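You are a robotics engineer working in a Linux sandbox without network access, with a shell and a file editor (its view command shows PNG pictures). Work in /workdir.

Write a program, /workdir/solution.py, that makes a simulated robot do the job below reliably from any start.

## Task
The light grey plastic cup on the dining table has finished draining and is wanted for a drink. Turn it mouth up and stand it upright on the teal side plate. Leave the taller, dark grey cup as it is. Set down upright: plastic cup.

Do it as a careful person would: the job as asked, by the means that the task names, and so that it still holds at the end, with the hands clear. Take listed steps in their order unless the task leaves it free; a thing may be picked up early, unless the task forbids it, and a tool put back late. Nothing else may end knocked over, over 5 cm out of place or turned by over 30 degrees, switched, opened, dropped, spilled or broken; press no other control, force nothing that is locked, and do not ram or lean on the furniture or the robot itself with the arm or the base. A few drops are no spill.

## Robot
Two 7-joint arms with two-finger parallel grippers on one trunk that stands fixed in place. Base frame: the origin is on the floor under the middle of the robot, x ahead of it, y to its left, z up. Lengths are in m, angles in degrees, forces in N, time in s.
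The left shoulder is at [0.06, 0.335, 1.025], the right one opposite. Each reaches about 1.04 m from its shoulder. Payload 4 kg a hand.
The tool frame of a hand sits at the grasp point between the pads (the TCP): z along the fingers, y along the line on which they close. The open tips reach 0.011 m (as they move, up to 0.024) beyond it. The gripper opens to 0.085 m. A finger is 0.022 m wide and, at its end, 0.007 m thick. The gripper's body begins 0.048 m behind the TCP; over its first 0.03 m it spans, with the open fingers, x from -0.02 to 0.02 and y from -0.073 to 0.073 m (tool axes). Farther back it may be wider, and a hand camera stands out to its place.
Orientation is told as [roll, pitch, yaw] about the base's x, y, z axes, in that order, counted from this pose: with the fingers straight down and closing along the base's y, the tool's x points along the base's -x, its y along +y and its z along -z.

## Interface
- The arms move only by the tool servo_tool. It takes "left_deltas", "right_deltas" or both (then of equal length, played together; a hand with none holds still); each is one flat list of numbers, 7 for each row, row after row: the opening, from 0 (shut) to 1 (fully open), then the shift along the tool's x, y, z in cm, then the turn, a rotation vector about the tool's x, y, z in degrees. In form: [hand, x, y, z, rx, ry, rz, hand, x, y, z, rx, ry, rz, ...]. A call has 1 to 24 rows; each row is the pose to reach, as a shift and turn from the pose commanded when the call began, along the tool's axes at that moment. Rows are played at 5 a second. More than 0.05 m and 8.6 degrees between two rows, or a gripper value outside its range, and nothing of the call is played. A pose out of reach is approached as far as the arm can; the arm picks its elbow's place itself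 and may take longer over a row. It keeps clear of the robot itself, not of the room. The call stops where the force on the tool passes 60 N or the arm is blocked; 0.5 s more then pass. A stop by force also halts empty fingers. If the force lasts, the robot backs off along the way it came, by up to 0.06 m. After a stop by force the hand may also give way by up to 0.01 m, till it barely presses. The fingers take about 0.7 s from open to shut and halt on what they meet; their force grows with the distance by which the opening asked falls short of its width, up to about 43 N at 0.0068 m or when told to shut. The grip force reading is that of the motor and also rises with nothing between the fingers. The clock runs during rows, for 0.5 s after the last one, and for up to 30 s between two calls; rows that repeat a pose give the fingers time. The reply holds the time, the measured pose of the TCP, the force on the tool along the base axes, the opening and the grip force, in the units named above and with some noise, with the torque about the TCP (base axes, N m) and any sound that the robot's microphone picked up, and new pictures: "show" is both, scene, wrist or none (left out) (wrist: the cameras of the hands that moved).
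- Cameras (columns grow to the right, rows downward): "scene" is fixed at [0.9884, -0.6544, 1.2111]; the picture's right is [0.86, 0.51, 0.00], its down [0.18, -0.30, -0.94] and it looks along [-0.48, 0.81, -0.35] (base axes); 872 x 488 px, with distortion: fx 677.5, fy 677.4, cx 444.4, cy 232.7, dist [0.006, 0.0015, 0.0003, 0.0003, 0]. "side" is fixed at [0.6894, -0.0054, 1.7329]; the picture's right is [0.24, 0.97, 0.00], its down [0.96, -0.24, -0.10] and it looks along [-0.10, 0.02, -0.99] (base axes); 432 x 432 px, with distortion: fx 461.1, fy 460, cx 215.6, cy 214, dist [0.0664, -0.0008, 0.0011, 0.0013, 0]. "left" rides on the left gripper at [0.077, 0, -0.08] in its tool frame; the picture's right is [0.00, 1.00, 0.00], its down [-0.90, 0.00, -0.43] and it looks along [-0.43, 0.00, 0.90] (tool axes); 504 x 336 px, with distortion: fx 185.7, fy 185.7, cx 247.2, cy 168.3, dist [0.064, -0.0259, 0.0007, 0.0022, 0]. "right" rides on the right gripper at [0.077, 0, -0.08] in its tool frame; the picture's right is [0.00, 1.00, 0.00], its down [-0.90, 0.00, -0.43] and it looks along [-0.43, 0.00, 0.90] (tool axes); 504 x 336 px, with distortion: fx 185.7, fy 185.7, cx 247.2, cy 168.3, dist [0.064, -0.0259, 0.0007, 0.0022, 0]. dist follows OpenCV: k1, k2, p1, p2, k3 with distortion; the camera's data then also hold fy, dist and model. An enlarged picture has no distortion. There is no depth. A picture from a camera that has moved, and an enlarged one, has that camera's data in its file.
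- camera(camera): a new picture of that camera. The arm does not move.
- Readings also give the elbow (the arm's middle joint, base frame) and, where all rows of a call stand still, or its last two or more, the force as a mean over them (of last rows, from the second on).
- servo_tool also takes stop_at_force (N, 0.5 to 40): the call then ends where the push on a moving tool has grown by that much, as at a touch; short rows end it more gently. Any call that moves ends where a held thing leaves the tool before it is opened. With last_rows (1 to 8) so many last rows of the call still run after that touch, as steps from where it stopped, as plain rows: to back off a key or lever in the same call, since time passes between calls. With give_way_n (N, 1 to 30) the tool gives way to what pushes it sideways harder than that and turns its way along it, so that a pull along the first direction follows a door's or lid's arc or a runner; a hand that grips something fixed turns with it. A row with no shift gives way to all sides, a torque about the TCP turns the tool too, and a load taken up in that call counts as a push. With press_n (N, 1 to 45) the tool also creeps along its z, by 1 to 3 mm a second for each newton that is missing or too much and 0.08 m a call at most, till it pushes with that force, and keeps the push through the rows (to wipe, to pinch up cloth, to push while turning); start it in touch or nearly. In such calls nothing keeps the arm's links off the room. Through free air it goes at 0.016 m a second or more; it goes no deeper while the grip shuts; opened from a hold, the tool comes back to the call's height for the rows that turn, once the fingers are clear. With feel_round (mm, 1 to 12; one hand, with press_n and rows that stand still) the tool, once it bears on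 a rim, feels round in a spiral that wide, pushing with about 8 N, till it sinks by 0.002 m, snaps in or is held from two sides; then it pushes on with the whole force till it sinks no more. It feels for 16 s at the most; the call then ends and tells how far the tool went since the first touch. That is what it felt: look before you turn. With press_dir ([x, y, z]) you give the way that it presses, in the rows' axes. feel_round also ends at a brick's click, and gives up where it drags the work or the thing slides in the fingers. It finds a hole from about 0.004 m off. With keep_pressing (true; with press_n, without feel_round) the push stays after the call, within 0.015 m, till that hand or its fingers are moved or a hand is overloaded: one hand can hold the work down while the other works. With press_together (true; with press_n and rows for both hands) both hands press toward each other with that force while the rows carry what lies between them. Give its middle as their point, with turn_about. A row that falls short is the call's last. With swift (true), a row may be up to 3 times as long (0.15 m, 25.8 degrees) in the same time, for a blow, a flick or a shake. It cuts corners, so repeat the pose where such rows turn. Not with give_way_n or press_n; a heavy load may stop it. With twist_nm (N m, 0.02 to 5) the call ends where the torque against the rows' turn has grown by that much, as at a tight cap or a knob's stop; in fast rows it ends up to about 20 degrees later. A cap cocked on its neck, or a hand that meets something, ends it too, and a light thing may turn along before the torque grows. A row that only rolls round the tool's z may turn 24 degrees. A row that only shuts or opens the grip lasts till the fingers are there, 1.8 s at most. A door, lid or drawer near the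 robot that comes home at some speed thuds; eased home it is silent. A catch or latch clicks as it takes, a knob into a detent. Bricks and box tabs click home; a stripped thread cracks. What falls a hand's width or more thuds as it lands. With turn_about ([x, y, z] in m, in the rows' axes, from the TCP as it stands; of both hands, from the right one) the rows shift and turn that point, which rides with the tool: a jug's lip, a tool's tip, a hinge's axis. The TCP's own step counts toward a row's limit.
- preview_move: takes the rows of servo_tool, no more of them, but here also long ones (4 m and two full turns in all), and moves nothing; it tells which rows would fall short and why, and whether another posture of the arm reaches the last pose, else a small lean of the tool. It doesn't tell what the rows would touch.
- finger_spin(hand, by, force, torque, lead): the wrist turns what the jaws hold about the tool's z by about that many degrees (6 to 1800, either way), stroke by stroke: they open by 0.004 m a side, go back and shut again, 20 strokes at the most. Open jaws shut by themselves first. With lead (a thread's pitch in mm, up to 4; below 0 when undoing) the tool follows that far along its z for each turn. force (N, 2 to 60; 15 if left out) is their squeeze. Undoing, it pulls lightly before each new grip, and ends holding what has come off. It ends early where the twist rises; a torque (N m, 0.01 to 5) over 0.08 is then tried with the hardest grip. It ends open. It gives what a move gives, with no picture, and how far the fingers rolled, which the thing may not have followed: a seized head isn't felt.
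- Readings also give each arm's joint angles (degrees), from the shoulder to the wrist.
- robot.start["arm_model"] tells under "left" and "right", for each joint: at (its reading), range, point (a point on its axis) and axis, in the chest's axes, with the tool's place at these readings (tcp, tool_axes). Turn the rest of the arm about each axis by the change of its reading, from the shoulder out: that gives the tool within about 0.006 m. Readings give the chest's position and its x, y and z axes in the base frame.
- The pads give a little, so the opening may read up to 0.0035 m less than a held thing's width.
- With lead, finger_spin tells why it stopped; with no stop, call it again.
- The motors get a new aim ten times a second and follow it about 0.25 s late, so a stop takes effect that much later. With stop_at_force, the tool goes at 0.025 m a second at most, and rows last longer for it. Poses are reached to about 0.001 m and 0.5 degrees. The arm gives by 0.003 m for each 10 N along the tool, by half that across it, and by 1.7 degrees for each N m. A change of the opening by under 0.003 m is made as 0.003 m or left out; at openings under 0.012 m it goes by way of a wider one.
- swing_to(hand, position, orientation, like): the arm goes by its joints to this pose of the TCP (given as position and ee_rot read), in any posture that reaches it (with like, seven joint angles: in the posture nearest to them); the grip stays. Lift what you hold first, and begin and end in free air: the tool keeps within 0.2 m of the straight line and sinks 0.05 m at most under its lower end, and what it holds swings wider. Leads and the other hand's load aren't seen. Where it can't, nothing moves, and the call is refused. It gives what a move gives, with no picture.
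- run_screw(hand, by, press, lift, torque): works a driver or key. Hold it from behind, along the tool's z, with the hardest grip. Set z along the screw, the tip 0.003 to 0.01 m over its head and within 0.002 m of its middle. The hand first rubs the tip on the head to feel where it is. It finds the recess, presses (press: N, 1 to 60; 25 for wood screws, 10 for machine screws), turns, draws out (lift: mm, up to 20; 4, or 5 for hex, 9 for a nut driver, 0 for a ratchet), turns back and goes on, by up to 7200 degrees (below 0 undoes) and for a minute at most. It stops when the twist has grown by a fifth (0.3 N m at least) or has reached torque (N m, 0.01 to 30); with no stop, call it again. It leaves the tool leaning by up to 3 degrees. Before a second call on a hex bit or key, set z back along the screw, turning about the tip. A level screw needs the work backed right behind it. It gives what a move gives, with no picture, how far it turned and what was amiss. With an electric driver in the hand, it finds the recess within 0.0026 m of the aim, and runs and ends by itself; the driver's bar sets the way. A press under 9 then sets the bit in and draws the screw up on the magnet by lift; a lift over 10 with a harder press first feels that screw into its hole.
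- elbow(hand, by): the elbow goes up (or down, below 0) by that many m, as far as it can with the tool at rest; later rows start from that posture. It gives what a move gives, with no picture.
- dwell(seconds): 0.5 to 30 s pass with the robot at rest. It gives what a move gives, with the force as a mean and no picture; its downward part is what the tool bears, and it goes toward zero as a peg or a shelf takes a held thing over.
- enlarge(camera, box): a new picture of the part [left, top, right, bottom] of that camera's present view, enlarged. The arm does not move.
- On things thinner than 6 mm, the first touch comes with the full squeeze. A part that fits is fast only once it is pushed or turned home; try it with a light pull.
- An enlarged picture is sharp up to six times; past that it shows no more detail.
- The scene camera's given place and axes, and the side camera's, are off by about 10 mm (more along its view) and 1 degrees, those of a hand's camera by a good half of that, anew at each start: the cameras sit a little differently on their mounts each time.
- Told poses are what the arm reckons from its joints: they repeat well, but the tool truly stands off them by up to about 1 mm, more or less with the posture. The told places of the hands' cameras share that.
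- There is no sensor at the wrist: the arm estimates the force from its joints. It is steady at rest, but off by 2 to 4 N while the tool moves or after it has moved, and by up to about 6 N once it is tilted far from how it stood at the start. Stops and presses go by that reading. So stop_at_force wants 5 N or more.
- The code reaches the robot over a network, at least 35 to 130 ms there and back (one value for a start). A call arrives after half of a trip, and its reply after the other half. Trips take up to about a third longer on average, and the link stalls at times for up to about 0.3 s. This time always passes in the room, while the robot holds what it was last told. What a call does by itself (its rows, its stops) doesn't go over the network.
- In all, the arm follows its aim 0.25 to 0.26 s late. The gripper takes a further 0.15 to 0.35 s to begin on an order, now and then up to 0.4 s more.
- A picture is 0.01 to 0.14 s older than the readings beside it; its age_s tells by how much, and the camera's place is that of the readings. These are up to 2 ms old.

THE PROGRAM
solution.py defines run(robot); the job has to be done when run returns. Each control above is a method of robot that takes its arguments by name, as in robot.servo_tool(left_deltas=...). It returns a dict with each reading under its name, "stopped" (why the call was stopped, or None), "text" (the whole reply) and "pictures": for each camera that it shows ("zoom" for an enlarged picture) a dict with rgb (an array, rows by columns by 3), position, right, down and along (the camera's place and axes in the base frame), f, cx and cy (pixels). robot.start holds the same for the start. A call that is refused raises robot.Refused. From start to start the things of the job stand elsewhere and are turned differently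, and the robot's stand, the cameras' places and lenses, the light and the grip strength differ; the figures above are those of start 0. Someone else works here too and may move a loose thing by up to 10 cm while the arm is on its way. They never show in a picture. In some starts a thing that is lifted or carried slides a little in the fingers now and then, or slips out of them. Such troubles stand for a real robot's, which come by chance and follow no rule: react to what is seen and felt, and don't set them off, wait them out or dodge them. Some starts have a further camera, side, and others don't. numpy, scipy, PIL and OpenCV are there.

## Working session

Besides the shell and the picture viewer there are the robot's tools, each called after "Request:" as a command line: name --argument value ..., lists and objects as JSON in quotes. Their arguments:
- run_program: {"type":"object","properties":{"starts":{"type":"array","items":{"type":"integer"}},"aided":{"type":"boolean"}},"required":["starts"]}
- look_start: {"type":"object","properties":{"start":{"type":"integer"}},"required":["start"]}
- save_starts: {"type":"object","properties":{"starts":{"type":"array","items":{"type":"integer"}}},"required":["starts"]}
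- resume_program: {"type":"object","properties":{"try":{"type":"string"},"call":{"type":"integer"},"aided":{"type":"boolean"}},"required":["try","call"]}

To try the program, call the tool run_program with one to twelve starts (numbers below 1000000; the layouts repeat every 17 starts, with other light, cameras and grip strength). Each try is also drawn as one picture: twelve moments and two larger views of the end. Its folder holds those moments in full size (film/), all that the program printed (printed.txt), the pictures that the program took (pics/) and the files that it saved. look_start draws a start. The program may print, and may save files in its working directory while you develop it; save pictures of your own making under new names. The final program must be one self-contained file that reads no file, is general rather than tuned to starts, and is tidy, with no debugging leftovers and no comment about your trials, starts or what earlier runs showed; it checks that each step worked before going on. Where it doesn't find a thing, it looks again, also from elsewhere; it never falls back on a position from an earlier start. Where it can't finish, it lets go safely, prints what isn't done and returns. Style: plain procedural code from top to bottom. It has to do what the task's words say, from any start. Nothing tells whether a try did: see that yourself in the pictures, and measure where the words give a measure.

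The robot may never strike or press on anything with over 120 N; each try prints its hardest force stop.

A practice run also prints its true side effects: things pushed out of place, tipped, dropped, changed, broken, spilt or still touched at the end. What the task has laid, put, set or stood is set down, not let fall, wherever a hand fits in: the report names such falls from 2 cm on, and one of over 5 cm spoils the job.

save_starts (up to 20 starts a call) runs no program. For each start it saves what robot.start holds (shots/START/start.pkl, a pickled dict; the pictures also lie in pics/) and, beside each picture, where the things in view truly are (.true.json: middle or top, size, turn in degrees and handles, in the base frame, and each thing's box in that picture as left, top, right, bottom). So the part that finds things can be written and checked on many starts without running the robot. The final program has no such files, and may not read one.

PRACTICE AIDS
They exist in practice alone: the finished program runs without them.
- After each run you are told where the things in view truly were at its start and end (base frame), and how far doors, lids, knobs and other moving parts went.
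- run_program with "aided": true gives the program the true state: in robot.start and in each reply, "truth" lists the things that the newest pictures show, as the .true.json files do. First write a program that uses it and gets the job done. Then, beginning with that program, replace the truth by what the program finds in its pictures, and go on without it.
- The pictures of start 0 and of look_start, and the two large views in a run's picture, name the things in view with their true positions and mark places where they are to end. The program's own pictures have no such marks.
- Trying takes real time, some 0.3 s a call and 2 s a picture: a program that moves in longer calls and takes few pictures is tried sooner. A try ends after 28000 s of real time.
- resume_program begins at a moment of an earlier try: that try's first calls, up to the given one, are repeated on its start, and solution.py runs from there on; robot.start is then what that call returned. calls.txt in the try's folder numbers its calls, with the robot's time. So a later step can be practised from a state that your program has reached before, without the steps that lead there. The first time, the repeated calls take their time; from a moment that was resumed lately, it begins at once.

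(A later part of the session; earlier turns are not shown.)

```bash
cd /workdir; ls; ls runs | tail -20; wc dev/main.py; cat dev/main.py
```

```text
dev
pics
runs
shots
solution.py
start0
007_start10
007_start11
007_start12
007_start13
007_start14
007_start15
007_start16
007_start9
008_start1
009_start0
010_start0
010_start1
011_start0
011_start1
011_start2
011_start3
011_start4
011_start5
011_start6
011_start7
  735  4421 35295 dev/main.py
"""Turn the light grey cup mouth up and stand it on the teal plate.

One hand takes the cup by its closed end and offers it to the other, which takes it
round the waist and sets it down. The cup is only ever touched on the outside.

Poses are 4x4 matrices in the base frame. A cup's or plate's pose has its origin in the
middle of its underside and its z toward its mouth. `world` holds all that is known.
"""
import itertools

import cv2
import numpy as np
from scipy.ndimage import map_coordinates
from scipy.optimize import least_squares
from scipy.spatial.transform import Rotation

UP = np.array([0.0, 0.0, 1.0])
FINGERS_DOWN = np.diag([-1.0, 1.0, -1.0])
SIDE = {"left": 1, "right": -1}
OTHER = {"left": "right", "right": "left"}
CAMERAS = ("left", "right", "scene")
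EDGE_POINTS = 90

# Shapes: radius at the bottom, radius at the mouth, height.
CUP = (0.033, 0.042, 0.1075)
DARK_CUP = (0.033, 0.0415, 0.127)
PLATE = (0.055, 0.09, 0.022)
PLATE_RIM = (0.09, 0.09, 0.003)
PLATE_FLOOR = 0.005
CLUTTER_HEIGHT = 0.065

# Grips: height on the cup, angle from the cup's axis to the fingers, TCP short of that axis.
END_GRIP = (0.022, 50, 0.0)
WAIST_GRIP = (0.055, 108, 0.007)
FULL_OPENING = 0.085
SQUEEZE = 0.004
STAND_OFF = 0.085

# Where the hands first look from: back, aside and up from the plate; heading, tilt, roll.
SURVEY = ((0.15, 0.13, 0.22, 5, 18, 175), (0.06, 0.14, 0.24, 15, 32, 85), (0.02, 0.12, 0.22, 30, 65, 10),
          (0.1, 0.19, 0.24, 35, 45, 0))

# The hand and wrist as balls in the tool frame: x, y, z, radius.
HAND_BALLS = np.array(
    [(0, s * y, z, r) for s in (-1, 1)
     for y, z, r in ((0.047, 0.002, 0.012), (0.05, -0.02, 0.013), (0.056, -0.047, 0.02), (0.054, -0.08, 0.02))]
    + [(0, 0, -0.07, 0.023), (0, 0, -0.115, 0.042), (0, 0, -0.16, 0.042), (0, 0, -0.21, 0.045),
       (0, 0, -0.26, 0.048), (0, 0, -0.31, 0.07), (-0.038, 0, -0.1, 0.023), (0.08, 0, -0.098, 0.026),
       (0.058, 0.025, -0.15, 0.026), (0.058, -0.025, -0.15, 0.026)])
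CUP_BALLS = np.array(
    [(0, 0, 0.035, 0.036), (0, 0, 0.07, 0.039)]
    + [((r - 0.008) * np.cos(a), (r - 0.008) * np.sin(a), z, 0.01)
       for r, z in ((CUP[0], 0.008), (CUP[1], CUP[2] - 0.008)) for a in np.arange(8) * np.pi / 4])


class Setback(Exception):
    """A step did not work out."""


# ---------------------------------------------------------------- geometry

def unit(v):
    return v / (np.linalg.norm(v, axis=-1, keepdims=True) + 1e-12)


def dot(a, b):
    return np.sum(a * b, axis=-1, keepdims=True)


def angle(a, b):
    return np.degrees(np.arccos(np.clip(dot(a, b)[..., 0], -1, 1)))


def turn(rotvec):
    rotvec = np.asarray(rotvec, float)
    return Rotation.from_rotvec(rotvec.reshape(-1, 3)).as_matrix().reshape(*rotvec.shape, 3)


def spin(axis, degrees):
    return turn(np.radians(degrees)[..., None] * np.eye(3)["xyz".index(axis)])


def swing(a, b):
    """The rotation vector that takes direction a to b the shortest way."""
    return unit(np.cross(a, b) + [1e-9, 0, 0]) * np.radians(angle(a, b))[..., None]


def frame(position=(0, 0, 0), axes=np.eye(3)):
    position = np.asarray(position, float)
    pose = np.zeros((*np.broadcast_shapes(position.shape[:-1], axes.shape[:-2]), 4, 4))
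    pose[..., :3, :3], pose[..., :3, 3], pose[..., 3, 3] = axes, position, 1
    return pose


def place(pose):
    return pose[..., :3, 3]


def axis_of(pose):
    return pose[..., :3, 2]


def backed(pose, distance):
    return pose @ frame(-distance * UP)


def raised(pose, height):
    return frame(height * UP) @ pose


def pointing(heading, tilt, roll):
    """Tool axes leaning by tilt from straight down toward heading; at roll 0 the camera is on top."""
    return spin("z", heading) @ spin("y", -np.asarray(tilt)) @ FINGERS_DOWN @ spin("z", np.add(roll, 180))


def grid(*ranges):
    return np.stack(np.meshgrid(*ranges, indexing="ij"), -1).reshape(-1, len(ranges)).astype(float)


def ramp(x, zero, one):
    return np.clip((x - zero) / (one - zero), 0, 1)


def apart(a, b):
    """How far two poses of a cup lie apart, at the end where it is more."""
    return np.max([np.linalg.norm(place(backed(a, -s)) - place(backed(b, -s)), axis=-1) for s in (0, CUP[2])], 0)


# ---------------------------------------------------------------- pictures

def make_view(name, picture):
    """A picture's camera and, for each colour of interest, how well each pixel has it."""
    rgb = cv2.GaussianBlur(picture["rgb"].astype(np.float32), (0, 0), 0.7)
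    red, green, blue = np.moveaxis(np.log(rgb + 8), -1, 0)
    warmth = red - blue
    woody = (warmth > 0.45) & (red > green) & (green > blue) & (green > 4.3)
    shade = green - np.median(green[woody] if woody.mean() > 0.01 else green)
    not_teal = ramp(red - green, -0.16, -0.08)
    return {
        "name": name,
        "position": np.array(picture["position"], float),
        "axes": Rotation.from_matrix([picture["right"], picture["down"], picture["along"]]).as_matrix(),
        "focal": np.array([picture["f"], picture.get("fy", picture["f"])]),
        "centre": np.array([picture["cx"], picture["cy"]]),
        "dist": picture.get("dist", np.zeros(5)),
        "lab": cv2.cvtColor(rgb / 255, cv2.COLOR_RGB2Lab) * np.float32([0.5, 1, 1]),
        "grain": blue,
        "wood": ramp(warmth, 0.15, 0.3) * ramp(shade, -0.8, -0.6) * ramp(red - green, -0.02, 0.02),
        "light": ramp(warmth, 0.4, 0.22) * not_teal * ramp(shade, -0.5, -0.25),
        "dark": ramp(warmth, 0.6, 0.4) * not_teal * ramp(shade, -0.1, -0.35),
        "teal": ramp(green - red, 0.06, 0.14) * ramp(blue - red, 0.03, 0.1) * ramp(green - blue, -0.2, -0.1),
    }


def remounted(view, error):
    return dict(view, position=view["position"] + error[:3] @ view["axes"], axes=turn(error[3:]) @ view["axes"])


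def take_views(robot, world, names=CAMERAS):
    return [remounted(make_view(name, robot.camera(camera=name)["pictures"][name]),
                      world["mounts"][CAMERAS.index(name)]) for name in names]


def project(view, points):
    local = (points - view["position"]) @ view["axes"].T
    x, y = (np.clip(local[..., k] / np.maximum(local[..., 2], 1e-3), -1.7, 1.7) for k in (0, 1))
    k1, k2, p1, p2 = view["dist"][:4]
    rr = x * x + y * y
    gain = 1 + k1 * rr + k2 * rr * rr
    bent = np.stack([x * gain + 2 * p1 * x * y + p2 * (rr + 2 * x * x),
                     y * gain + 2 * p2 * x * y + p1 * (rr + 2 * y * y)], -1)
    return bent * view["focal"] + view["centre"]


def sample(image, pixels):
    """The image at these pixels; NaN outside of it."""
    return map_coordinates(image, [pixels[..., 1], pixels[..., 0]], order=1, cval=np.nan)


def match_grain(views, centre, reach):
    """Patches of table top found in two views: (view number, ray in the camera's axes) for both."""
    step, half, count = 0.002, 14, 360
    span = (np.arange(count) - count / 2) * step
    plane = (centre + grid(span, span, [0])).reshape(count, count, 3)
    grain, bare = [], []
    for view in views:
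        flat, wood = (np.nan_to_num(sample(view[key], project(view, plane))) for key in ("grain", "wood"))
        grain.append(cv2.GaussianBlur(flat, (0, 0), 1.2) - cv2.GaussianBlur(flat, (0, 0), 6))
        bare.append(cv2.blur(wood, (33, 33)) > 0.92)
    wide = half + reach
    spots = range(wide, count - wide, 20)
    matches = []
    for (a, b), i, j in itertools.product(itertools.combinations(range(len(views)), 2), spots, spots):
        if not (bare[a][i, j] and bare[b][i, j]):
            continue
        fit = cv2.matchTemplate(grain[b][i - wide:i + wide + 1, j - wide:j + wide + 1],
                                grain[a][i - half:i + half + 1, j - half:j + half + 1], cv2.TM_CCOEFF_NORMED)
        u, v = np.unravel_index(fit.argmax(), fit.shape)
        if fit[u, v] < 0.72 or min(u, v) == 0 or max(u, v) == 2 * reach:
            continue
        du, dv = ((lo - hi) / (2 * (lo + hi - 2 * top) - 1e-9)
                  for lo, top, hi in (fit[u - 1:u + 2, v], fit[u, v - 1:v + 2]))
        shifted = plane[i, j] + step * np.array([u + du - reach, v + dv - reach, 0])
        matches.append([(k, *(views[k]["axes"] @ (point - views[k]["position"])))
                        for k, point in ((a, plane[i, j]), (b, shifted))])
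    return np.array(matches).reshape(-1, 2, 4)


def calibrate(views, centre):
    """How each camera is off on its mount, and the table's height, from the grain of the wood."""
    doubt = np.repeat([0.005, 0.008, 0.005, 0.008, 0.01, 0.015], 3)

    def corrected(x):
        return [remounted(view, x[:-1].reshape(-1, 6)[CAMERAS.index(view["name"])]) for view in views]

    def misfit(x):
        seen, index = corrected(x), matches[..., 0].astype(int)
        origins = np.array([view["position"] for view in seen])[index]
        rays = np.einsum("nki,nkij->nkj", matches[..., 1:], np.array([view["axes"] for view in seen])[index])
        hits = origins + rays * (x[-1] - origins[..., 2:]) / rays[..., 2:]
        return np.append((hits[:, 0, :2] - hits[:, 1, :2]) / 0.001, x[:-1] / doubt)

    guess = np.append(0 * doubt, centre[2])
    for reach, loss in ((20, "soft_l1"), (8, "cauchy"), (3, "cauchy")):
        matches = match_grain(corrected(guess), np.append(centre[:2], guess[-1]), reach)
        fit = least_squares(misfit, guess, loss=loss, x_scale=0.01, ftol=1e-5)
        guess = fit.x
    note("calib", len(matches), np.median(np.abs(fit.fun)), guess[-1])
    if len(matches) < 150 or np.median(np.abs(fit.fun)) > 1.5:
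        raise Setback("the cameras do not agree on the table top")
    return guess[:-1].reshape(-1, 6), guess[-1]


def outline(view, pose, shape, count):
    """Points once round the silhouette of a tapered round thing."""
    r0, r1, height = shape
    base, axis = place(pose), axis_of(pose)
    eye = view["position"] - base
    along = dot(eye, axis)
    near = unit(eye - along * axis)
    steep = (r0 + (r1 - r0) * along / height) / (dot(eye, near) + 1e-9)
    limb = np.arccos(np.clip(steep, -1, 1))
    s = (np.arange(count) + 0.5) / count
    front, back = limb * (2 * s - 1), limb + 2 * (np.pi - limb) * s
    around = np.concatenate([np.where(along > 0, front, -back), limb + 0 * s,
                             np.where(along > height, back, -front), -limb + 0 * s], -1)[..., None]
    # Seen end on, a single rim is the whole silhouette.
    level = np.where(np.abs(steep) < 1, np.concatenate([0 * s, s, 0 * s + 1, 1 - s]), along * steep > 0)[..., None]
    radial = np.cos(around) * near[..., None, :] + np.sin(around) * np.cross(axis, near)[..., None, :]
    return base[..., None, :] + level * height * axis[..., None, :] + (r0 + (r1 - r0) * level) * radial


def tangents(rim):
    return np.roll(rim, -1, -2) - np.roll(rim, 1, -2)


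def score(views, colour, poses, shape):
    """From 0 to 1: how well the colour fills the silhouette of each pose and ends at its edge."""
    total, weight = 0, 0.5
    for view in views:
        rim = project(view, outline(view, poses, shape, 7))
        share = np.linalg.norm(tangents(rim), axis=-1) + 1e-9
        share /= share.sum(-1, keepdims=True)
        middle = (rim * share[..., None]).sum(-2, keepdims=True)
        core, inner, outer = (sample(view[colour], middle + k * (rim - middle)) for k in (0.4, 0.8, 1.25))
        contrast = np.minimum(core, inner) * (1 - 0.8 * outer)
        total += np.nansum(contrast * share, -1)
        weight += np.sum(np.isfinite(contrast) * share, -1)
    return total / weight


def find_edges(view, colour, pose, shape, reach):
    """Silhouette points, the picture's edges next to them, and the normals scaled by their accuracy."""
    points = outline(view, pose, shape, 200)
    length = np.cumsum(np.linalg.norm(tangents(project(view, points)), axis=1))
    points = points[np.searchsorted(length, length[-1] * np.arange(EDGE_POINTS) / EDGE_POINTS)]
    rim = project(view, points)
    normal = unit(tangents(rim)[:, ::-1] * [1, -1])
    normal *= np.sign(dot(normal, rim - rim.mean(0)))
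    scale = view["focal"][0] / np.maximum(dot(points - view["position"], view["axes"][2]), 0.02)
    line = rim[:, None] + (np.maximum(reach * scale, 2.5) * np.linspace(-1, 1, 41))[..., None] * normal[:, None]
    across = 1.2 * normal[:, None]
    jump = np.linalg.norm([sample(plane, line + across) - sample(plane, line - across)
                           for plane in np.moveaxis(view["lab"], -1, 0)], axis=0)
    inside, outside = (sample(view[colour], line + k * across) for k in (-2.5, 2.5))
    strength = np.nan_to_num(np.minimum(jump, 12 + 0.2 * jump) * inside * (1.3 - outside))
    best = strength.argmax(1)
    found = (strength.max(1) > 2) & (best > 0) & (best < 40)
    accuracy = np.maximum((0.003 if view["name"] == "scene" else 0.0012) * scale, 0.6)
    return points[found], line[found, best[found]], (normal / accuracy)[found]


def refine(views, colour, pose, shape, axes, free):
    """The pose fitted to the edges in all views, and the share of its outline that each view bears out.

    At first it shifts along and turns about only those of the axes that are marked as free.
    """
    def change(x):
        shift, lean = axes @ (x * mask).reshape(2, 3, 1)
        middle = place(backed(pose, -shape[2] / 2))
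        return frame(middle + shift[:, 0], turn(lean[:, 0])) @ frame(-middle)

    def gaps(x):
        moved = change(x)
        return [dot(project(view, points @ moved[:3, :3].T + place(moved)) - edge, normal)[:, 0]
                for view, (points, edge, normal) in zip(views, edges)]

    for reach, mask in ((0.012, free), (0.007, free), (0.006, 1), (0.004, 1), (0.003, 1)):
        edges = [find_edges(view, colour, pose, shape, reach + 0.004 * (view["name"] == "scene")) for view in views]
        x = least_squares(lambda x: np.concatenate([*gaps(x), x / np.repeat([0.002, 0.02], 3)]),
                          np.zeros(6), loss="soft_l1" if mask is free else "cauchy", x_scale=0.01, ftol=1e-4).x
        borne_out = [np.sum(np.abs(gap) < 1.3) / EDGE_POINTS for gap in gaps(x)]
        pose = change(x) @ pose
    return pose, borne_out


def locate(views, colour, poses, shape, axes=np.eye(3), free=(1, 1, 1, 0, 0, 1), expected=None):
    """The best of the candidate poses, fitted; None unless two views bear it out."""
    middles = place(backed(poses, -shape[2] / 2))
    poses = poses[np.nansum([sample(view[colour], project(view, middles)) for view in views], 0) > 0.9]
    scores = score(views, colour, poses, shape)
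    starts = [] if expected is None else [expected]
    while len(starts) < 4 and len(poses) and scores.max() > 0.2:
        starts.append(poses[scores.argmax()])
        distinct = apart(poses, starts[-1]) > 0.025
        poses, scores = poses[distinct], scores[distinct]
< truncated lines 355-464 >
...h[..., 0], 0.42, 0.28),
                   ramp(angle(forearm, axis_of(poses)), 65, 115), ramp(angle(top, poses[..., :3, 0]), 70, 175)], 0)


def segment(start, goal, laps=0, step=0.025, degrees=6.5):
    """Poses along the straight way; laps adds whole turns about the tool's z."""
    lean = swing(axis_of(start), axis_of(goal))
    rest = (turn(lean) @ start[:3, :3]).T @ goal[:3, :3]
    roll = np.degrees(np.arctan2(rest[1, 0], rest[0, 0])) + 360 * laps
    shift = place(goal) - place(start)
    count = int(max(np.linalg.norm(shift) / step, np.hypot(np.degrees(np.linalg.norm(lean)), roll) / degrees)) + 1
    s = np.arange(1, count + 1) / count
    return frame(place(start) + s[:, None] * shift, turn(s[:, None] * lean) @ start[:3, :3] @ spin("z", s * roll))


def route(world, hand, start, goal, load=None, obstacles=None):
    """The lowest way that is clear and in reach, for the hand and the cup that it may carry (load)."""
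    model = HAND_BALLS if load is None else np.concatenate([HAND_BALLS, balls(load, CUP_BALLS)])
    for rise in np.arange(0, 0.31, 0.03):
        level = min(place(start)[2], place(goal)[2]) + rise
        first, last = (raised(pose, max(level - place(pose)[2], 0)) for pose in (start, goal))
        crossing = min((segment(first, last, laps) for laps in (0, -1, 1)),
                       key=lambda way: (strain(hand, way).max() > 0.97) * 100 + len(way))
        way = np.concatenate([segment(start, first), crossing, segment(last, goal)])
        body = balls(np.concatenate([start[None], way]), model)
        free = room(world, body)
        if obstacles is not None:
            free = np.minimum(free, gap_between(body, obstacles))
        needed = np.minimum(0.025, np.minimum(
            free[0] + 0.3 * np.linalg.norm(body[:, :, :3] - body[0, :, :3], axis=-1).min(-1),
            free[-1] + 0.3 * np.linalg.norm(body[:, :, :3] - body[-1, :, :3], axis=-1).min(-1)))
        if np.all(free >= needed - 0.003):
            return way
    return None


# ---------------------------------------------------------------- moving

def rows(start, way, opening):
    steps = np.linalg.inv(start) @ way
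    turns = Rotation.from_matrix(steps[:, :3, :3]).as_rotvec(degrees=True)
    return np.column_stack([np.full(len(way), opening), 100 * place(steps), turns]).ravel().tolist()


def in_reach(robot, world, hand, way):
    way = way[np.unique(np.linspace(0, len(way) - 1, 24).round().astype(int))]
    try:
        reply = robot.preview_move(**{hand + "_deltas": rows(tool(world, hand), way, world["opening"][hand])})
    except robot.Refused as e:
        note("refused", e)
        return False
    if "fall short" in reply["text"]:
        note("preview", reply["text"])
    return "fall short" not in reply["text"]


def servo(robot, world, hand, deltas, **options):
    reply = robot.servo_tool(**{hand + "_deltas": deltas}, show="none", **options)
    world["reading"].update(reply)
    return reply["stopped"]


def follow(robot, world, hand, way):
    for part in np.array_split(way, -(-len(way) // 22)):
        stopped = servo(robot, world, hand, rows(tool(world, hand), part, world["opening"][hand]))
        now = tool(world, hand)
        if stopped or np.linalg.norm(place(now) - place(part[-1])) > 0.006 or np.abs(now - part[-1]).max() > 0.05:
            note(world["reading"]["text"])
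            raise Setback(f"the {hand} hand did not arrive ({stopped or 'out of reach'})")


def glide(robot, world, hand, goal):
    """Slowly along the straight way."""
    follow(robot, world, hand, segment(tool(world, hand), goal, step=0.012, degrees=4))


def way_to(robot, world, hand, goal, then=()):
    """A way to the goal that the arm can follow, and go on from to the poses in `then`; or None."""
    obstacles = balls(tool(world, OTHER[hand]), HAND_BALLS)
    carrying = world["holder"] == hand
    if not carrying and world["cup"] is not None:
        obstacles = np.concatenate([obstacles, balls(world["cup"], CUP_BALLS)])
    way = route(world, hand, tool(world, hand), goal, world["load"] if carrying else None, obstacles)
    if way is not None and in_reach(robot, world, hand, np.array([*way, *then])):
        return way
    return None


def set_fingers(robot, world, hand, width):
    world["opening"][hand] = float(np.clip(width / FULL_OPENING, 0, 1))
    servo(robot, world, hand, [world["opening"][hand], 0, 0, 0, 0, 0, 0] * 5)


def lookout(hand, target, heading=35, tilt=40, roll=0, distance=0.36):
    """A tool pose whose camera has the target in the clear part of its picture."""
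    axes = pointing(-SIDE[hand] * heading, tilt, SIDE[hand] * roll)
    return frame(target - axes @ [0.077 - 0.26 * distance, 0, 0.97 * distance - 0.08], axes)


def go_and_watch(robot, world, hand, target, **stance):
    for distance in (0.36, 0.42, 0.48):
        way = way_to(robot, world, hand, lookout(hand, target, distance=distance, **stance))
        if way is not None:
            return follow(robot, world, hand, way)
    note("no lookout", hand)


# ---------------------------------------------------------------- the job

def grip_poses(grip, azimuths):
    """Tool poses in the cup's frame, with the camera toward the end that is uppermost in that grip."""
    height, lean, short = grip
    axes = spin("z", azimuths) @ spin("y", -lean) @ spin("z", 180 if lean < 90 else 0)
    return backed(frame(height * UP, axes), short)


def nearest_grip(cup, grip, pose):
    """The tool pose for this grip that comes from the same side as the given pose."""
    x, y, _ = -axis_of(np.linalg.inv(cup) @ pose)
    return cup @ grip_poses(grip, np.degrees(np.arctan2(y, x)))


def survey(robot, world):
    """Find the plate roughly, look at the table from several sides and calibrate the cameras."""
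    views = take_views(robot, world)
    spots = grid(np.arange(0.3, 1.15, 0.02), np.arange(-0.6, 0.6, 0.02), np.arange(0.55, 1.0, 0.015))
    spots = spots[np.nansum([sample(view["teal"], project(view, spots)) for view in views], 0) > 0.9]
    if not len(spots):
        raise Setback("the plate is not in sight")
    centre = spots[score(views, "teal", frame(spots), PLATE_RIM).argmax()]
    world["table"] = centre[2] + DARK_CUP[2]
    for back, aside, height, heading, tilt, roll in SURVEY:
        for hand, side in SIDE.items():
            pose = frame(centre + [-back, side * aside, height], pointing(-side * heading, tilt, side * roll))
            way = way_to(robot, world, hand, pose)
            if way is not None:
                follow(robot, world, hand, way)
        views += take_views(robot, world, SIDE)
    world["mounts"], world["table"] = calibrate(views, centre - PLATE[2] * UP)
    look_round(robot, world)
    world["clutter"] = find_clutter([remounted(view, world["mounts"][CAMERAS.index(view["name"])]) for view in views], world)
    note("clutter", world["clutter"])


def look_round(robot, world):
    views = take_views(robot, world)
    if not find_crockery(views, world):
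        raise Setback("the plate is not in sight")
    world["cup"] = find_resting_cup(views, world)
    if world["cup"] is None:
        raise Setback("the cup is not in sight")


def close_on_cup(robot, world, hand, grip):
    for width in (0.07, 0.066):
        set_fingers(robot, world, hand, width)
        r = world["reading"]
        note("grip", hand, width, r[hand + "_gripper_width"], r[hand + "_finger_force"], r[hand + "_ft_force"])
        if r[hand + "_finger_force"] > 14:
            break
    else:
        raise Setback("the fingers closed on nothing")
    world["holder"], world["load"] = hand, np.linalg.inv(tool(world, hand)) @ world["cup"]


def check_load(robot, world):
    """See how the cup sits in the hand now."""
    views = take_views(robot, world)
    pose = tool(world, world["holder"])
    world["cup"] = find_held_cup(views, pose, world["load"])
    r = world["reading"]
    if world["cup"] is None:
        note("load lost", r["clock"], r[world["holder"] + "_gripper_width"], r[world["holder"] + "_finger_force"])
        raise Setback("the cup is not in the hand")
    world["load"] = L = np.linalg.inv(pose) @ world["cup"]
    note("load", world["holder"], r["clock"], r[world["holder"] + "_gripper_width"], r[world["holder"] + "_finger_force"], 1000 * place(backed(L, -0.045)), angle(axis_of(L), UP), np.degrees(axis_of(L)[1]))
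    return views


def pick_up(robot, world):
    cup, grip = world["cup"], END_GRIP
    options = []
    for hand in SIDE:
        poses = cup @ grip_poses(grip, np.arange(0, 360, 10))
        both = np.stack([poses, backed(poses, STAND_OFF)])
        free = room(world, balls(both, HAND_BALLS)).min(0)
        cost = strain(hand, both).max(0) + ramp(free, 0.05, 0) - SIDE[hand] * place(both[1])[:, 1]
        options += [(c, hand, pose) for c, f, pose in zip(cost, free, poses) if f > 0.003]
    for _, hand, pose in sorted(options, key=lambda option: option[0])[:12]:
        way = way_to(robot, world, hand, backed(pose, STAND_OFF), [pose])
        if way is not None:
            break
    else:
        raise Setback("no hand can get at the cup")
    note("pick", hand, place(pose), axis_of(pose))
    follow(robot, world, hand, way)
    for stand_off in (0.055, 0.0):
        look_round(robot, world)
        if apart(world["cup"], cup) > 0.01:
            raise Setback("the cup has moved")
        glide(robot, world, hand, backed(nearest_grip(world["cup"], grip, pose), stand_off))
    close_on_cup(robot, world, hand, grip)
    glide(robot, world, hand, raised(tool(world, hand), 0.04))
    check_load(robot, world)


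def meetings(world, giver):
    """Tool poses for passing the cup over, low above the plate: the giver's and the taker's, best first."""
    taker = OTHER[giver]
    x = grid(np.arange(0, 91, 15), np.arange(30, 91, 15), np.arange(-135, 136, 15), (0.09, 0.12, 0.15, 0.2), (-0.04, 0.04))
    axes = pointing(-SIDE[giver] * x[:, 0], x[:, 1], x[:, 2])
    gives = frame(place(world["plate"]) + x[:, [4, 4, 3]] * [1, 0, 1], axes)
    gives[:, :3, 3] -= axes @ place(backed(world["load"], -CUP[2] / 2))
    gives = gives[(strain(giver, gives) < 0.8) & (room(world, balls(gives, HAND_BALLS)) > 0.02)]
    x, y, _ = -axis_of(np.linalg.inv(world["load"]))
    takes = world["load"] @ grip_poses(WAIST_GRIP, np.degrees(np.arctan2(y, x)) + np.array([-125, -110, -95, 95, 110, 125]))
    takes = takes[gap_between(balls(takes, HAND_BALLS), HAND_BALLS) > 0.004]
    gives, takes = np.repeat(gives, len(takes), 0), (gives[:, None] @ takes).reshape(-1, 4, 4)
    poses = np.stack([gives, backed(gives, STAND_OFF), takes, backed(takes, STAND_OFF)])
    free = room(world, balls(poses, HAND_BALLS)).min(0)
    effort = np.stack([strain(giver, poses[:2]).max(0), strain(taker, poses[2:]).max(0)])
    crossed = ramp(SIDE[giver] * (place(backed(gives, 0.3)) - place(backed(takes, 0.3)))[:, 1], 0.4, 0.15)
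    cost = np.sum(effort ** 2, 0) + crossed + ramp(free, 0.04, 0.01) + 5 * place(gives @ world["load"] @ frame(0.05 * UP))[:, 2]
    order = [k for k in np.argsort(cost) if free[k] > 0.015 and effort[:, k].max() < 0.95]
    note("meet", len(order), [(round(cost[k], 2), effort[:, k].round(2), free[k].round(3)) for k in order[:2]])
    return [(gives[k], takes[k]) for k in order]


def hand_over(robot, world):
    giver, taker = world["holder"], OTHER[world["holder"]]
    for give, take in meetings(world, giver)[:15]:
        way = way_to(robot, world, giver, give, [backed(give, STAND_OFF)])
        if way is not None and way_to(robot, world, taker, backed(take, STAND_OFF), [take]) is not None:
            break
    else:
        raise Setback("the hands cannot meet")
    note("give", place(give), axis_of(give), "take", place(take), axis_of(take), "cup", axis_of(give @ world["load"]))
    follow(robot, world, giver, way)
    check_load(robot, world)
    way = way_to(robot, world, taker, backed(nearest_grip(world["cup"], WAIST_GRIP, take), STAND_OFF))
    follow(robot, world, taker, way)
    for stand_off in (0.055, 0.0):
        check_load(robot, world)
        glide(robot, world, taker, backed(nearest_grip(world["cup"], WAIST_GRIP, take), stand_off))
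    close_on_cup(robot, world, taker, WAIST_GRIP)
    set_fingers(robot, world, giver, FULL_OPENING)
    glide(robot, world, giver, backed(tool(world, giver), STAND_OFF))
    check_load(robot, world)


def set_down(robot, world):
    hand = world["holder"]
    go_and_watch(robot, world, OTHER[hand], place(world["plate"]) + [0, -0.05 * SIDE[hand], 0.05], heading=60, tilt=50)
    find_crockery(check_load(robot, world), world)
    poses = raised(world["plate"], PLATE_FLOOR) @ frame(axes=spin("z", np.arange(0, 360, 8))) @ np.linalg.inv(world["load"])
    both = np.stack([poses, backed(poses, STAND_OFF)])
    free = room(world, balls(both, HAND_BALLS)).min(0)
    cost = strain(hand, both).max(0) + ramp(room(world, balls(raised(both, 0.05), HAND_BALLS)).min(0), 0.06, 0) - SIDE[hand] * place(both[1])[:, 1]
    for k in [k for k in np.argsort(cost) if free[k] > 0][:10]:
        way = way_to(robot, world, hand, raised(poses[k], 0.04), both[:, k])
        if way is not None:
            break
    else:
        raise Setback("the cup cannot be brought to the plate")
    note("place", place(poses[k]), axis_of(poses[k]), free[k])
    follow(robot, world, hand, way)
    for height in (0.02, 0.005):
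        find_crockery(check_load(robot, world), world)
        cup = world["cup"]
        upright = frame(place(world["plate"]) + (PLATE_FLOOR + height) * UP, turn(swing(axis_of(cup), UP)) @ cup[:3, :3])
        glide(robot, world, hand, upright @ np.linalg.inv(world["load"]))
    start = tool(world, hand)
    stopped = servo(robot, world, hand, rows(start, segment(start, raised(start, -0.012), step=0.001), world["opening"][hand]), stop_at_force=6)
    note("touch", stopped, place(tool(world, hand) @ world["load"])[2] - world["table"], world["reading"][hand + "_ft_force"])
    check_load(robot, world)
    set_fingers(robot, world, hand, FULL_OPENING)
    world["holder"] = None
    glide(robot, world, hand, backed(tool(world, hand), STAND_OFF))
    go_and_watch(robot, world, hand, place(world["plate"]) + [0, 0.1 * SIDE[hand], 0])


def run(robot):
    world = {"reading": dict(robot.start), "mounts": np.zeros((len(CAMERAS), 6)), "cup": None, "clutter": [],
             "holder": None, "load": None, "opening": {hand: 1.0 for hand in SIDE}}
    try:
        survey(robot, world)
        try:
            pick_up(robot, world)
        except Setback as e:
            print(world["reading"]["clock"], e)
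            if "moved" not in str(e): raise
            pick_up(robot, world)
        hand_over(robot, world)
        set_down(robot, world)
        look_round(robot, world)
        print("END", ((place(world["cup"]) - place(world["plate"])) * 1000).round(1), angle(axis_of(world["cup"]), UP).round(1))
    except Setback as e:
        print("SETBACK", world["reading"]["clock"], e)
        robot.dwell(seconds=2)
        take_views(robot, world)
```

```bash
cd /workdir; cat dev/hook.py dev/ed.py dev/lg.sh dev/util.py
```

```text
# ---- development hook
import pickle as _pickle
_LOG = []
_CALLS = []
def _fmt(a):
    if isinstance(a, np.ndarray):
        return np.array2string(a, precision=3 if np.abs(a).max() < 2 else 1, suppress_small=True, separator=",").replace(" ", "")
    if isinstance(a, (float, np.floating)):
        return f"{a:.4g}"
    if isinstance(a, (tuple, list)):
        return "(" + " ".join(_fmt(x) for x in a) + ")"
    return str(a)
def note(*a, level=1):
    _LOG.append(("" if level == 1 else "    #") + f"[{len(_CALLS)}] " + " ".join(_fmt(x) for x in a))
class _Rec:
    def __init__(self, robot):
        self._r = robot; self.start = robot.start; self.Refused = robot.Refused
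    def __getattr__(self, name):
        def call(**kw):
            r = getattr(self._r, name)(**kw)
            _CALLS.append((name, kw, r))
            if r.get("stopped"): note("STOPPED", r.get("clock"), r["stopped"])
            for k in r:
                if "sound" in k or "heard" in k: note("SOUND", r.get("clock"), r[k])
            return r
        return call
_FITS = []
_locate = locate
def locate(views, colour, poses, shape, *a, **k):
    r = _locate(views, colour, poses, shape, *a, **k)
    _FITS.append((len(_CALLS), colour, shape, poses.mean(0), r, [{q: v[q] for q in ("name", "position", "axes", "focal", "centre", "dist")} for v in views]))
    return r
_run = run
def run(robot):
    try:
        _run(_Rec(robot))
    finally:
        open("log.txt", "w").write("\n".join(_LOG) + "\n")
        _pickle.dump((robot.start, _CALLS), open("calls.pkl", "wb"))
        _pickle.dump(_FITS, open("fits.pkl", "wb"))
import re
s=open('/workdir/dev/main.py').read()
def rep(a,b):
    global s
    assert s.count(a)==1,(s.count(a),a)
    s=s.replace(a,b)
def fn(name,new):
    global s
    m=re.search(r'^def '+name+r'\(.*?(?=^def |^# ------|\Z)',s,re.S|re.M)
    assert m,name
    s=s[:m.start()]+(new.strip('\n')+'\n\n\n' if new.strip() else '')+s[m.end():]
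def save():
    t=s.rstrip('\n')+'\n'
    open('/workdir/dev/main.py','w').write(t)
    open('/workdir/solution.py','w').write(t+open('/workdir/dev/hook.py').read())
    compile(t,'main','exec')
#!/bin/bash
for r in "$@"; do for d in /workdir/runs/$r; do echo "== $(basename $d)"; grep -v "#" $d/log.txt | cut -c1-${W:-170}; done; done
import sys,pickle,glob,warnings
warnings.simplefilter('ignore')
sys.path.insert(0,'/workdir')
import solution as S
from solution import *
from mont import mont
np.set_printoptions(precision=4,suppress=True,linewidth=200)
def calls(run):
    return pickle.load(open(glob.glob(f'/workdir/runs/{run}/calls.pkl')[0],'rb'))
def pics(run):
    st,C=calls(run)
    return [(i+1,kw['camera'],r['pictures'][kw['camera']]) for i,(n,kw,r) in enumerate(C) if n=='camera']
def draw(view,rgb,pose,shape,size=260,margin=1.6):
    uv=project(view,outline(view,pose,shape,14));c=(uv.max(0)+uv.min(0))/2;k=size/(np.ptp(uv,axis=0).max()*margin)
    im=cv2.warpAffine(rgb,np.array([[k,0,size/2-k*c[0]],[0,k,size/2-k*c[1]]]),(size,size),flags=cv2.INTER_CUBIC)
    for a in uv: cv2.circle(im,tuple(np.round((a-c)*k+size/2).astype(int)),1,(255,0,0),-1)
    return im
```

```bash
cd /workdir; sed -n 352,468p dev/main.py
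```

```text
    return "plate" in seen


def find_resting_cup(views, world):
    """The cup on the table or on the plate: mouth down, mouth up or on its side."""
    spots = table_spots(world, 0.014)
    on_plate = np.linalg.norm((spots - place(world["plate"]))[:, :2], axis=1) < PLATE[1]
    spots[on_plate, 2] += 2 * PLATE_FLOOR
    lying = spin("z", np.arange(0, 360, 20))[:, None] @ spin("y", 85)
    poses = [frame(spots), frame(spots + CUP[2] * UP, FINGERS_DOWN),
             backed(frame(spots + np.mean(CUP[:2]) * UP, lying), CUP[2] / 2).reshape(-1, 4, 4)]
    pose = locate(views, "light", np.concatenate(poses), CUP)
    if pose is not None:
        note("cup", place(pose), axis_of(pose))
    return pose


def find_held_cup(views, grip_pose, load):
    """The cup between the pads, where it may have slid along them and swivelled about their axis."""
    middle = place(backed(load, -CUP[2] / 2)) * [1, 0, 1]
    square = turn(swing(axis_of(load), unit(axis_of(load) * [1, 0, 1]))) @ load[:3, :3]
    expected = grip_pose @ backed(frame(middle, square), CUP[2] / 2)
    x = grid(np.arange(-0.03, 0.031, 0.005), [0], np.arange(-0.03, 0.031, 0.005), np.arange(-48, 49, 6))
    poses = grip_pose @ backed(frame(middle + x[:, :3], spin("y", x[:, 3]) @ square), CUP[2] / 2)
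    found = locate(views, "light", poses, CUP, grip_pose[:3, :3], (1, 0, 1, 0, 1, 0), expected)
    return found


def find_clutter(views, world):
    """Other things that stand on the table, as (place, radius, height)."""
    step, count = 0.01, 90
    span = (np.arange(count) - count / 2) * step
    spots = place(world["plate"]) + grid(span, span, [CLUTTER_HEIGHT - 0.015])
    clear = np.array([sample(view["wood"] + view["teal"], project(view, spots)) for view in views])
    filled = np.nansum(clear, 0) <= 0.35 * np.isfinite(clear).sum(0)
    filled &= np.linalg.norm((spots - place(world["cup"]))[:, :2], axis=1) > 0.07
    number, labels = cv2.connectedComponents(filled.reshape(count, count).astype(np.uint8))
    islands = [spots[labels.ravel() == k] for k in range(1, number)]
    return [(island.mean(0), np.linalg.norm(island - island.mean(0), axis=1).max() + step, CLUTTER_HEIGHT)
            for island in islands if 6 < len(island) < 150]


# ---------------------------------------------------------------- room and reach

def tool(world, hand):
    reading = world["reading"]
    lean = Rotation.from_euler("xyz", reading[hand + "_ee_rot"], degrees=True).as_matrix()
    return frame(reading[hand + "_position"], lean @ FINGERS_DOWN)


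def balls(poses, model):
    centres = model[:, :3] @ np.swapaxes(poses[..., :3, :3], -1, -2) + place(poses)[..., None, :]
    return np.concatenate([centres, np.broadcast_to(model[:, 3:], (*centres.shape[:-1], 1))], -1)


def gap_between(a, b):
    a, b = a[..., :, None, :], b[..., None, :, :]
    return (np.linalg.norm(a[..., :3] - b[..., :3], axis=-1) - a[..., 3] - b[..., 3]).min((-1, -2))


def room(world, body):
    """The free space between these balls and the table with the things that stand on it."""
    posts = list(world["clutter"])
    for name, (_, width, top), margin in (("plate", PLATE, 0), ("dark", DARK_CUP, 0.01)):
        if name in world:
            posts.append((place(world[name]), width + margin, top + margin))
    free = height = body[..., 2] - world["table"]
    for spot, width, top in posts:
        across = np.linalg.norm(body[..., :2] - spot[:2], axis=-1) - width
        free = np.minimum(free, np.hypot(np.maximum(across, 0), np.maximum(height - top, 0)))
    return (free - body[..., 3]).min(-1)


def strain(hand, poses):
    """How hard these tool poses are for the arm with its elbow up: 0 is easy, 1 is at a limit."""
    upper, fore, wrist_length = 0.421, 0.314, 0.31
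    stretch = place(backed(poses, wrist_length)) - [0.06, 0.335 * SIDE[hand], 1.025]
    length = np.linalg.norm(stretch, axis=-1, keepdims=True)
    out, lean = stretch / length, np.array([0, 0.4 * SIDE[hand], 1])
    up = unit(lean - dot(lean, out) * out)
    cos = np.clip((fore ** 2 + length ** 2 - upper ** 2) / (2 * fore * length), -1, 1)
    sin = np.sqrt(1 - cos ** 2)
    forearm, top = cos * out - sin * up, sin * out + cos * up
    top = (turn(swing(forearm, axis_of(poses))) @ top[..., None])[..., 0]
    return np.max([ramp(length[..., 0], 0.62, 0.725), ramp(length[..., 0], 0.42, 0.28),
                   ramp(angle(forearm, axis_of(poses)), 65, 115), ramp(angle(top, poses[..., :3, 0]), 70, 175)], 0)


def segment(start, goal, laps=0, step=0.025, degrees=6.5):
    """Poses along the straight way; laps adds whole turns about the tool's z."""
    lean = swing(axis_of(start), axis_of(goal))
    rest = (turn(lean) @ start[:3, :3]).T @ goal[:3, :3]
    roll = np.degrees(np.arctan2(rest[1, 0], rest[0, 0])) + 360 * laps
    shift = place(goal) - place(start)
    count = int(max(np.linalg.norm(shift) / step, np.hypot(np.degrees(np.linalg.norm(lean)), roll) / degrees)) + 1
    s = np.arange(1, count + 1) / count
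    return frame(place(start) + s[:, None] * shift, turn(s[:, None] * lean) @ start[:3, :3] @ spin("z", s * roll))


def route(world, hand, start, goal, load=None, obstacles=None):
    """The lowest way that is clear and in reach, for the hand and the cup that it may carry (load)."""
    model = HAND_BALLS if load is None else np.concatenate([HAND_BALLS, balls(load, CUP_BALLS)])
    for rise in np.arange(0, 0.31, 0.03):
        level = min(place(start)[2], place(goal)[2]) + rise
        first, last = (raised(pose, max(level - place(pose)[2], 0)) for pose in (start, goal))
        crossing = min((segment(first, last, laps) for laps in (0, -1, 1)),
                       key=lambda way: (strain(hand, way).max() > 0.97) * 100 + len(way))
        way = np.concatenate([segment(start, first), crossing, segment(last, goal)])
        body = balls(np.concatenate([start[None], way]), model)
        free = room(world, body)
        if obstacles is not None:
            free = np.minimum(free, gap_between(body, obstacles))
        needed = np.minimum(0.025, np.minimum(
            free[0] + 0.3 * np.linalg.norm(body[:, :, :3] - body[0, :, :3], axis=-1).min(-1),
            free[-1] + 0.3 * np.linalg.norm(body[:, :, :3] - body[-1, :, :3], axis=-1).min(-1)))
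        if np.all(free >= needed - 0.003):
            return way
```

```bash
cd /workdir; dev/lg.sh 011_start0 011_start2; ls runs/011_start0 runs/011_start0/film
```

```text
== 011_start0
[27] calib 2200 0.6609 0.7602
[30] cup [0.785,-0.15,0.869] [0.012,-0.004,-1.]
[30] clutter (([0.849,-0.387,0.81] 0.09789 0.065) ([0.811,0.231,0.81] 0.03966 0.065) ([0.999,0.448,0.81] 0.08274 0.065) ([1.183,0.479,0.81] 0.05371 0.065) ([1.187,0.402,0
[31] pick right [0.785,-0.15,0.847] [0.391,0.66,-0.641]
[35] cup [0.784,-0.152,0.868] [0.01,0.011,-1.]
[39] cup [0.784,-0.152,0.868] [0.009,0.008,-1.]
[41] grip right 0.07 0.0704 0 (0.6 1.2 0.4)
[42] grip right 0.066 0.0701 17.7 (0.5 1.3 0.7)
[46] load right 45.3 0.0701 17.6 [-17.9,0.9,16.5] 50.39 0.9955
[46] meet 530 ((4.73 [0.13,0.55] 0.04) (4.75 [0.12,0.4] 0.035))
[48] give [0.834,0.022,0.899] [0.483,0.837,-0.259] take [0.822,0.054,0.884] [0.345,-0.703,-0.622] cup [-0.314,0.773,-0.552]
[52] load right 49.8 0.0701 16.9 [-17.3,-0.5,16.2] 50.36 -1.563
[58] load right 57.1 0.0701 17.7 [-17.6,-1.1,16.9] 50.24 -2.266
[62] load right 59.1 0.0701 18 [-17.9,-0.8,17.1] 50.22 -1.915
[64] grip left 0.07 0.0769 29.3 (2.4 0.4 -1.9)
[69] load left 67.6 0.0769 29.3 [-8.7,0.9,11.3] 105.8 -0.8325
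[74] load left 71.4 0.0769 29.3 [-9.,0.8,12.3] 106.3 -0.6086
[75] place [0.781,0.056,0.822] [0.464,-0.84,-0.28] 0.01787
[80] load left 80.2 0.0769 29.7 [-9.2,-0.2,13.] 107.5 0.3467
[84] load left 82.4 0.0769 29.2 [-9.1,-0.3,12.7] 107.6 0.6746
[86] STOPPED 87.5 stopped in row 12 (left hand): the force on the tool changed by as much as was asked; the commanded pose now lies on the row's line, as far along as the
[86] touch stopped in row 12 (left hand): the force on the tool changed by as much as was asked; the commanded pose now lies on the row's line, as far along as the tool g
[89] load left 87.5 0.0769 29.5 [-9.,-0.7,12.6] 107.8 1.098
== 011_start2
[27] calib 2861 0.8029 0.759
[30] cup [0.751,-0.186,0.868] [-0.004,0.,-1.]
[30] clutter (([0.321,0.159,0.809] 0.03444 0.065) ([0.433,-0.177,0.809] 0.1632 0.065) ([0.356,0.163,0.809] 0.06025 0.065) ([0.448,-0.039,0.809] 0.09491 0.065) ([0.386,0.1
[31] pick right [0.751,-0.186,0.846] [0.381,0.663,-0.644]
[35] cup [0.749,-0.184,0.868] [0.006,-0.004,-1.]
[39] cup [0.749,-0.184,0.868] [0.01,-0.009,-1.]
[41] grip right 0.07 0.0706 0.1 (0.2 0.1 -0.7)
[42] grip right 0.066 0.0695 18.9 (0.2 0.1 -0.6)
[46] load right 47.3 0.0695 18.5 [-16.9,2.6,16.4] 50.62 0.1555
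[46] meet 826 ((4.72 [0.,0.56] 0.042) (4.78 [0.,0.46] 0.041))
[48] give [0.798,-0.011,0.898] [0.483,0.837,-0.259] take [0.787,0.019,0.883] [0.333,-0.699,-0.633] cup [-0.322,0.778,-0.54]
[52] load right 52.8 0.0695 19 [-13.3,1.,15.8] 49.06 -1.332
[58] load right 60.5 0.0695 18.8 [-13.4,0.3,17.2] 47.66 -2.559
[62] load right 62.7 0.0695 19.7 [-12.5,0.1,16.7] 47.93 -1.748
[64] grip left 0.07 0.0767 22.6 (-1 3.5 0.8)
[69] load left 71.6 0.0767 23.1 [-8.4,-1.4,10.5] 108.9 1.6
[74] load left 75.8 0.0767 22.5 [-9.1,-0.2,9.] 107.4 -0.1529
[75] place [0.745,0.018,0.82] [0.456,-0.838,-0.299] 0.01709
[80] load left 84.8 0.0767 22.8 [-9.4,2.8,9.3] 107.5 -2.381
[84] load left 87.5 0.0767 23.2 [-8.8,2.3,9.3] 107.3 -2.146
[86] STOPPED 92.4 stopped in row 9 (left hand): the force on the tool changed by as much as was asked; the commanded pose now lies on the row's line, as far along as the 
[86] touch stopped in row 9 (left hand): the force on the tool changed by as much as was asked; the commanded pose now lies on the row's line, as far along as the tool go
[89] load left 92.4 0.0767 23.3 [-9.3,2.3,9.3] 107.6 -1.689
runs/011_start0:
calls.pkl
calls.txt
film
film.png
fits.pkl
log.txt
pics
printed.txt
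solution.py

runs/011_start0/film:
00_0s.png
01_7s.png
02_29s.png
03_34s.png
04_42s.png
05_50s.png
06_59s.png
07_68s.png
08_80s.png
09_83s.png
10_95s.png
11_98s.png
```

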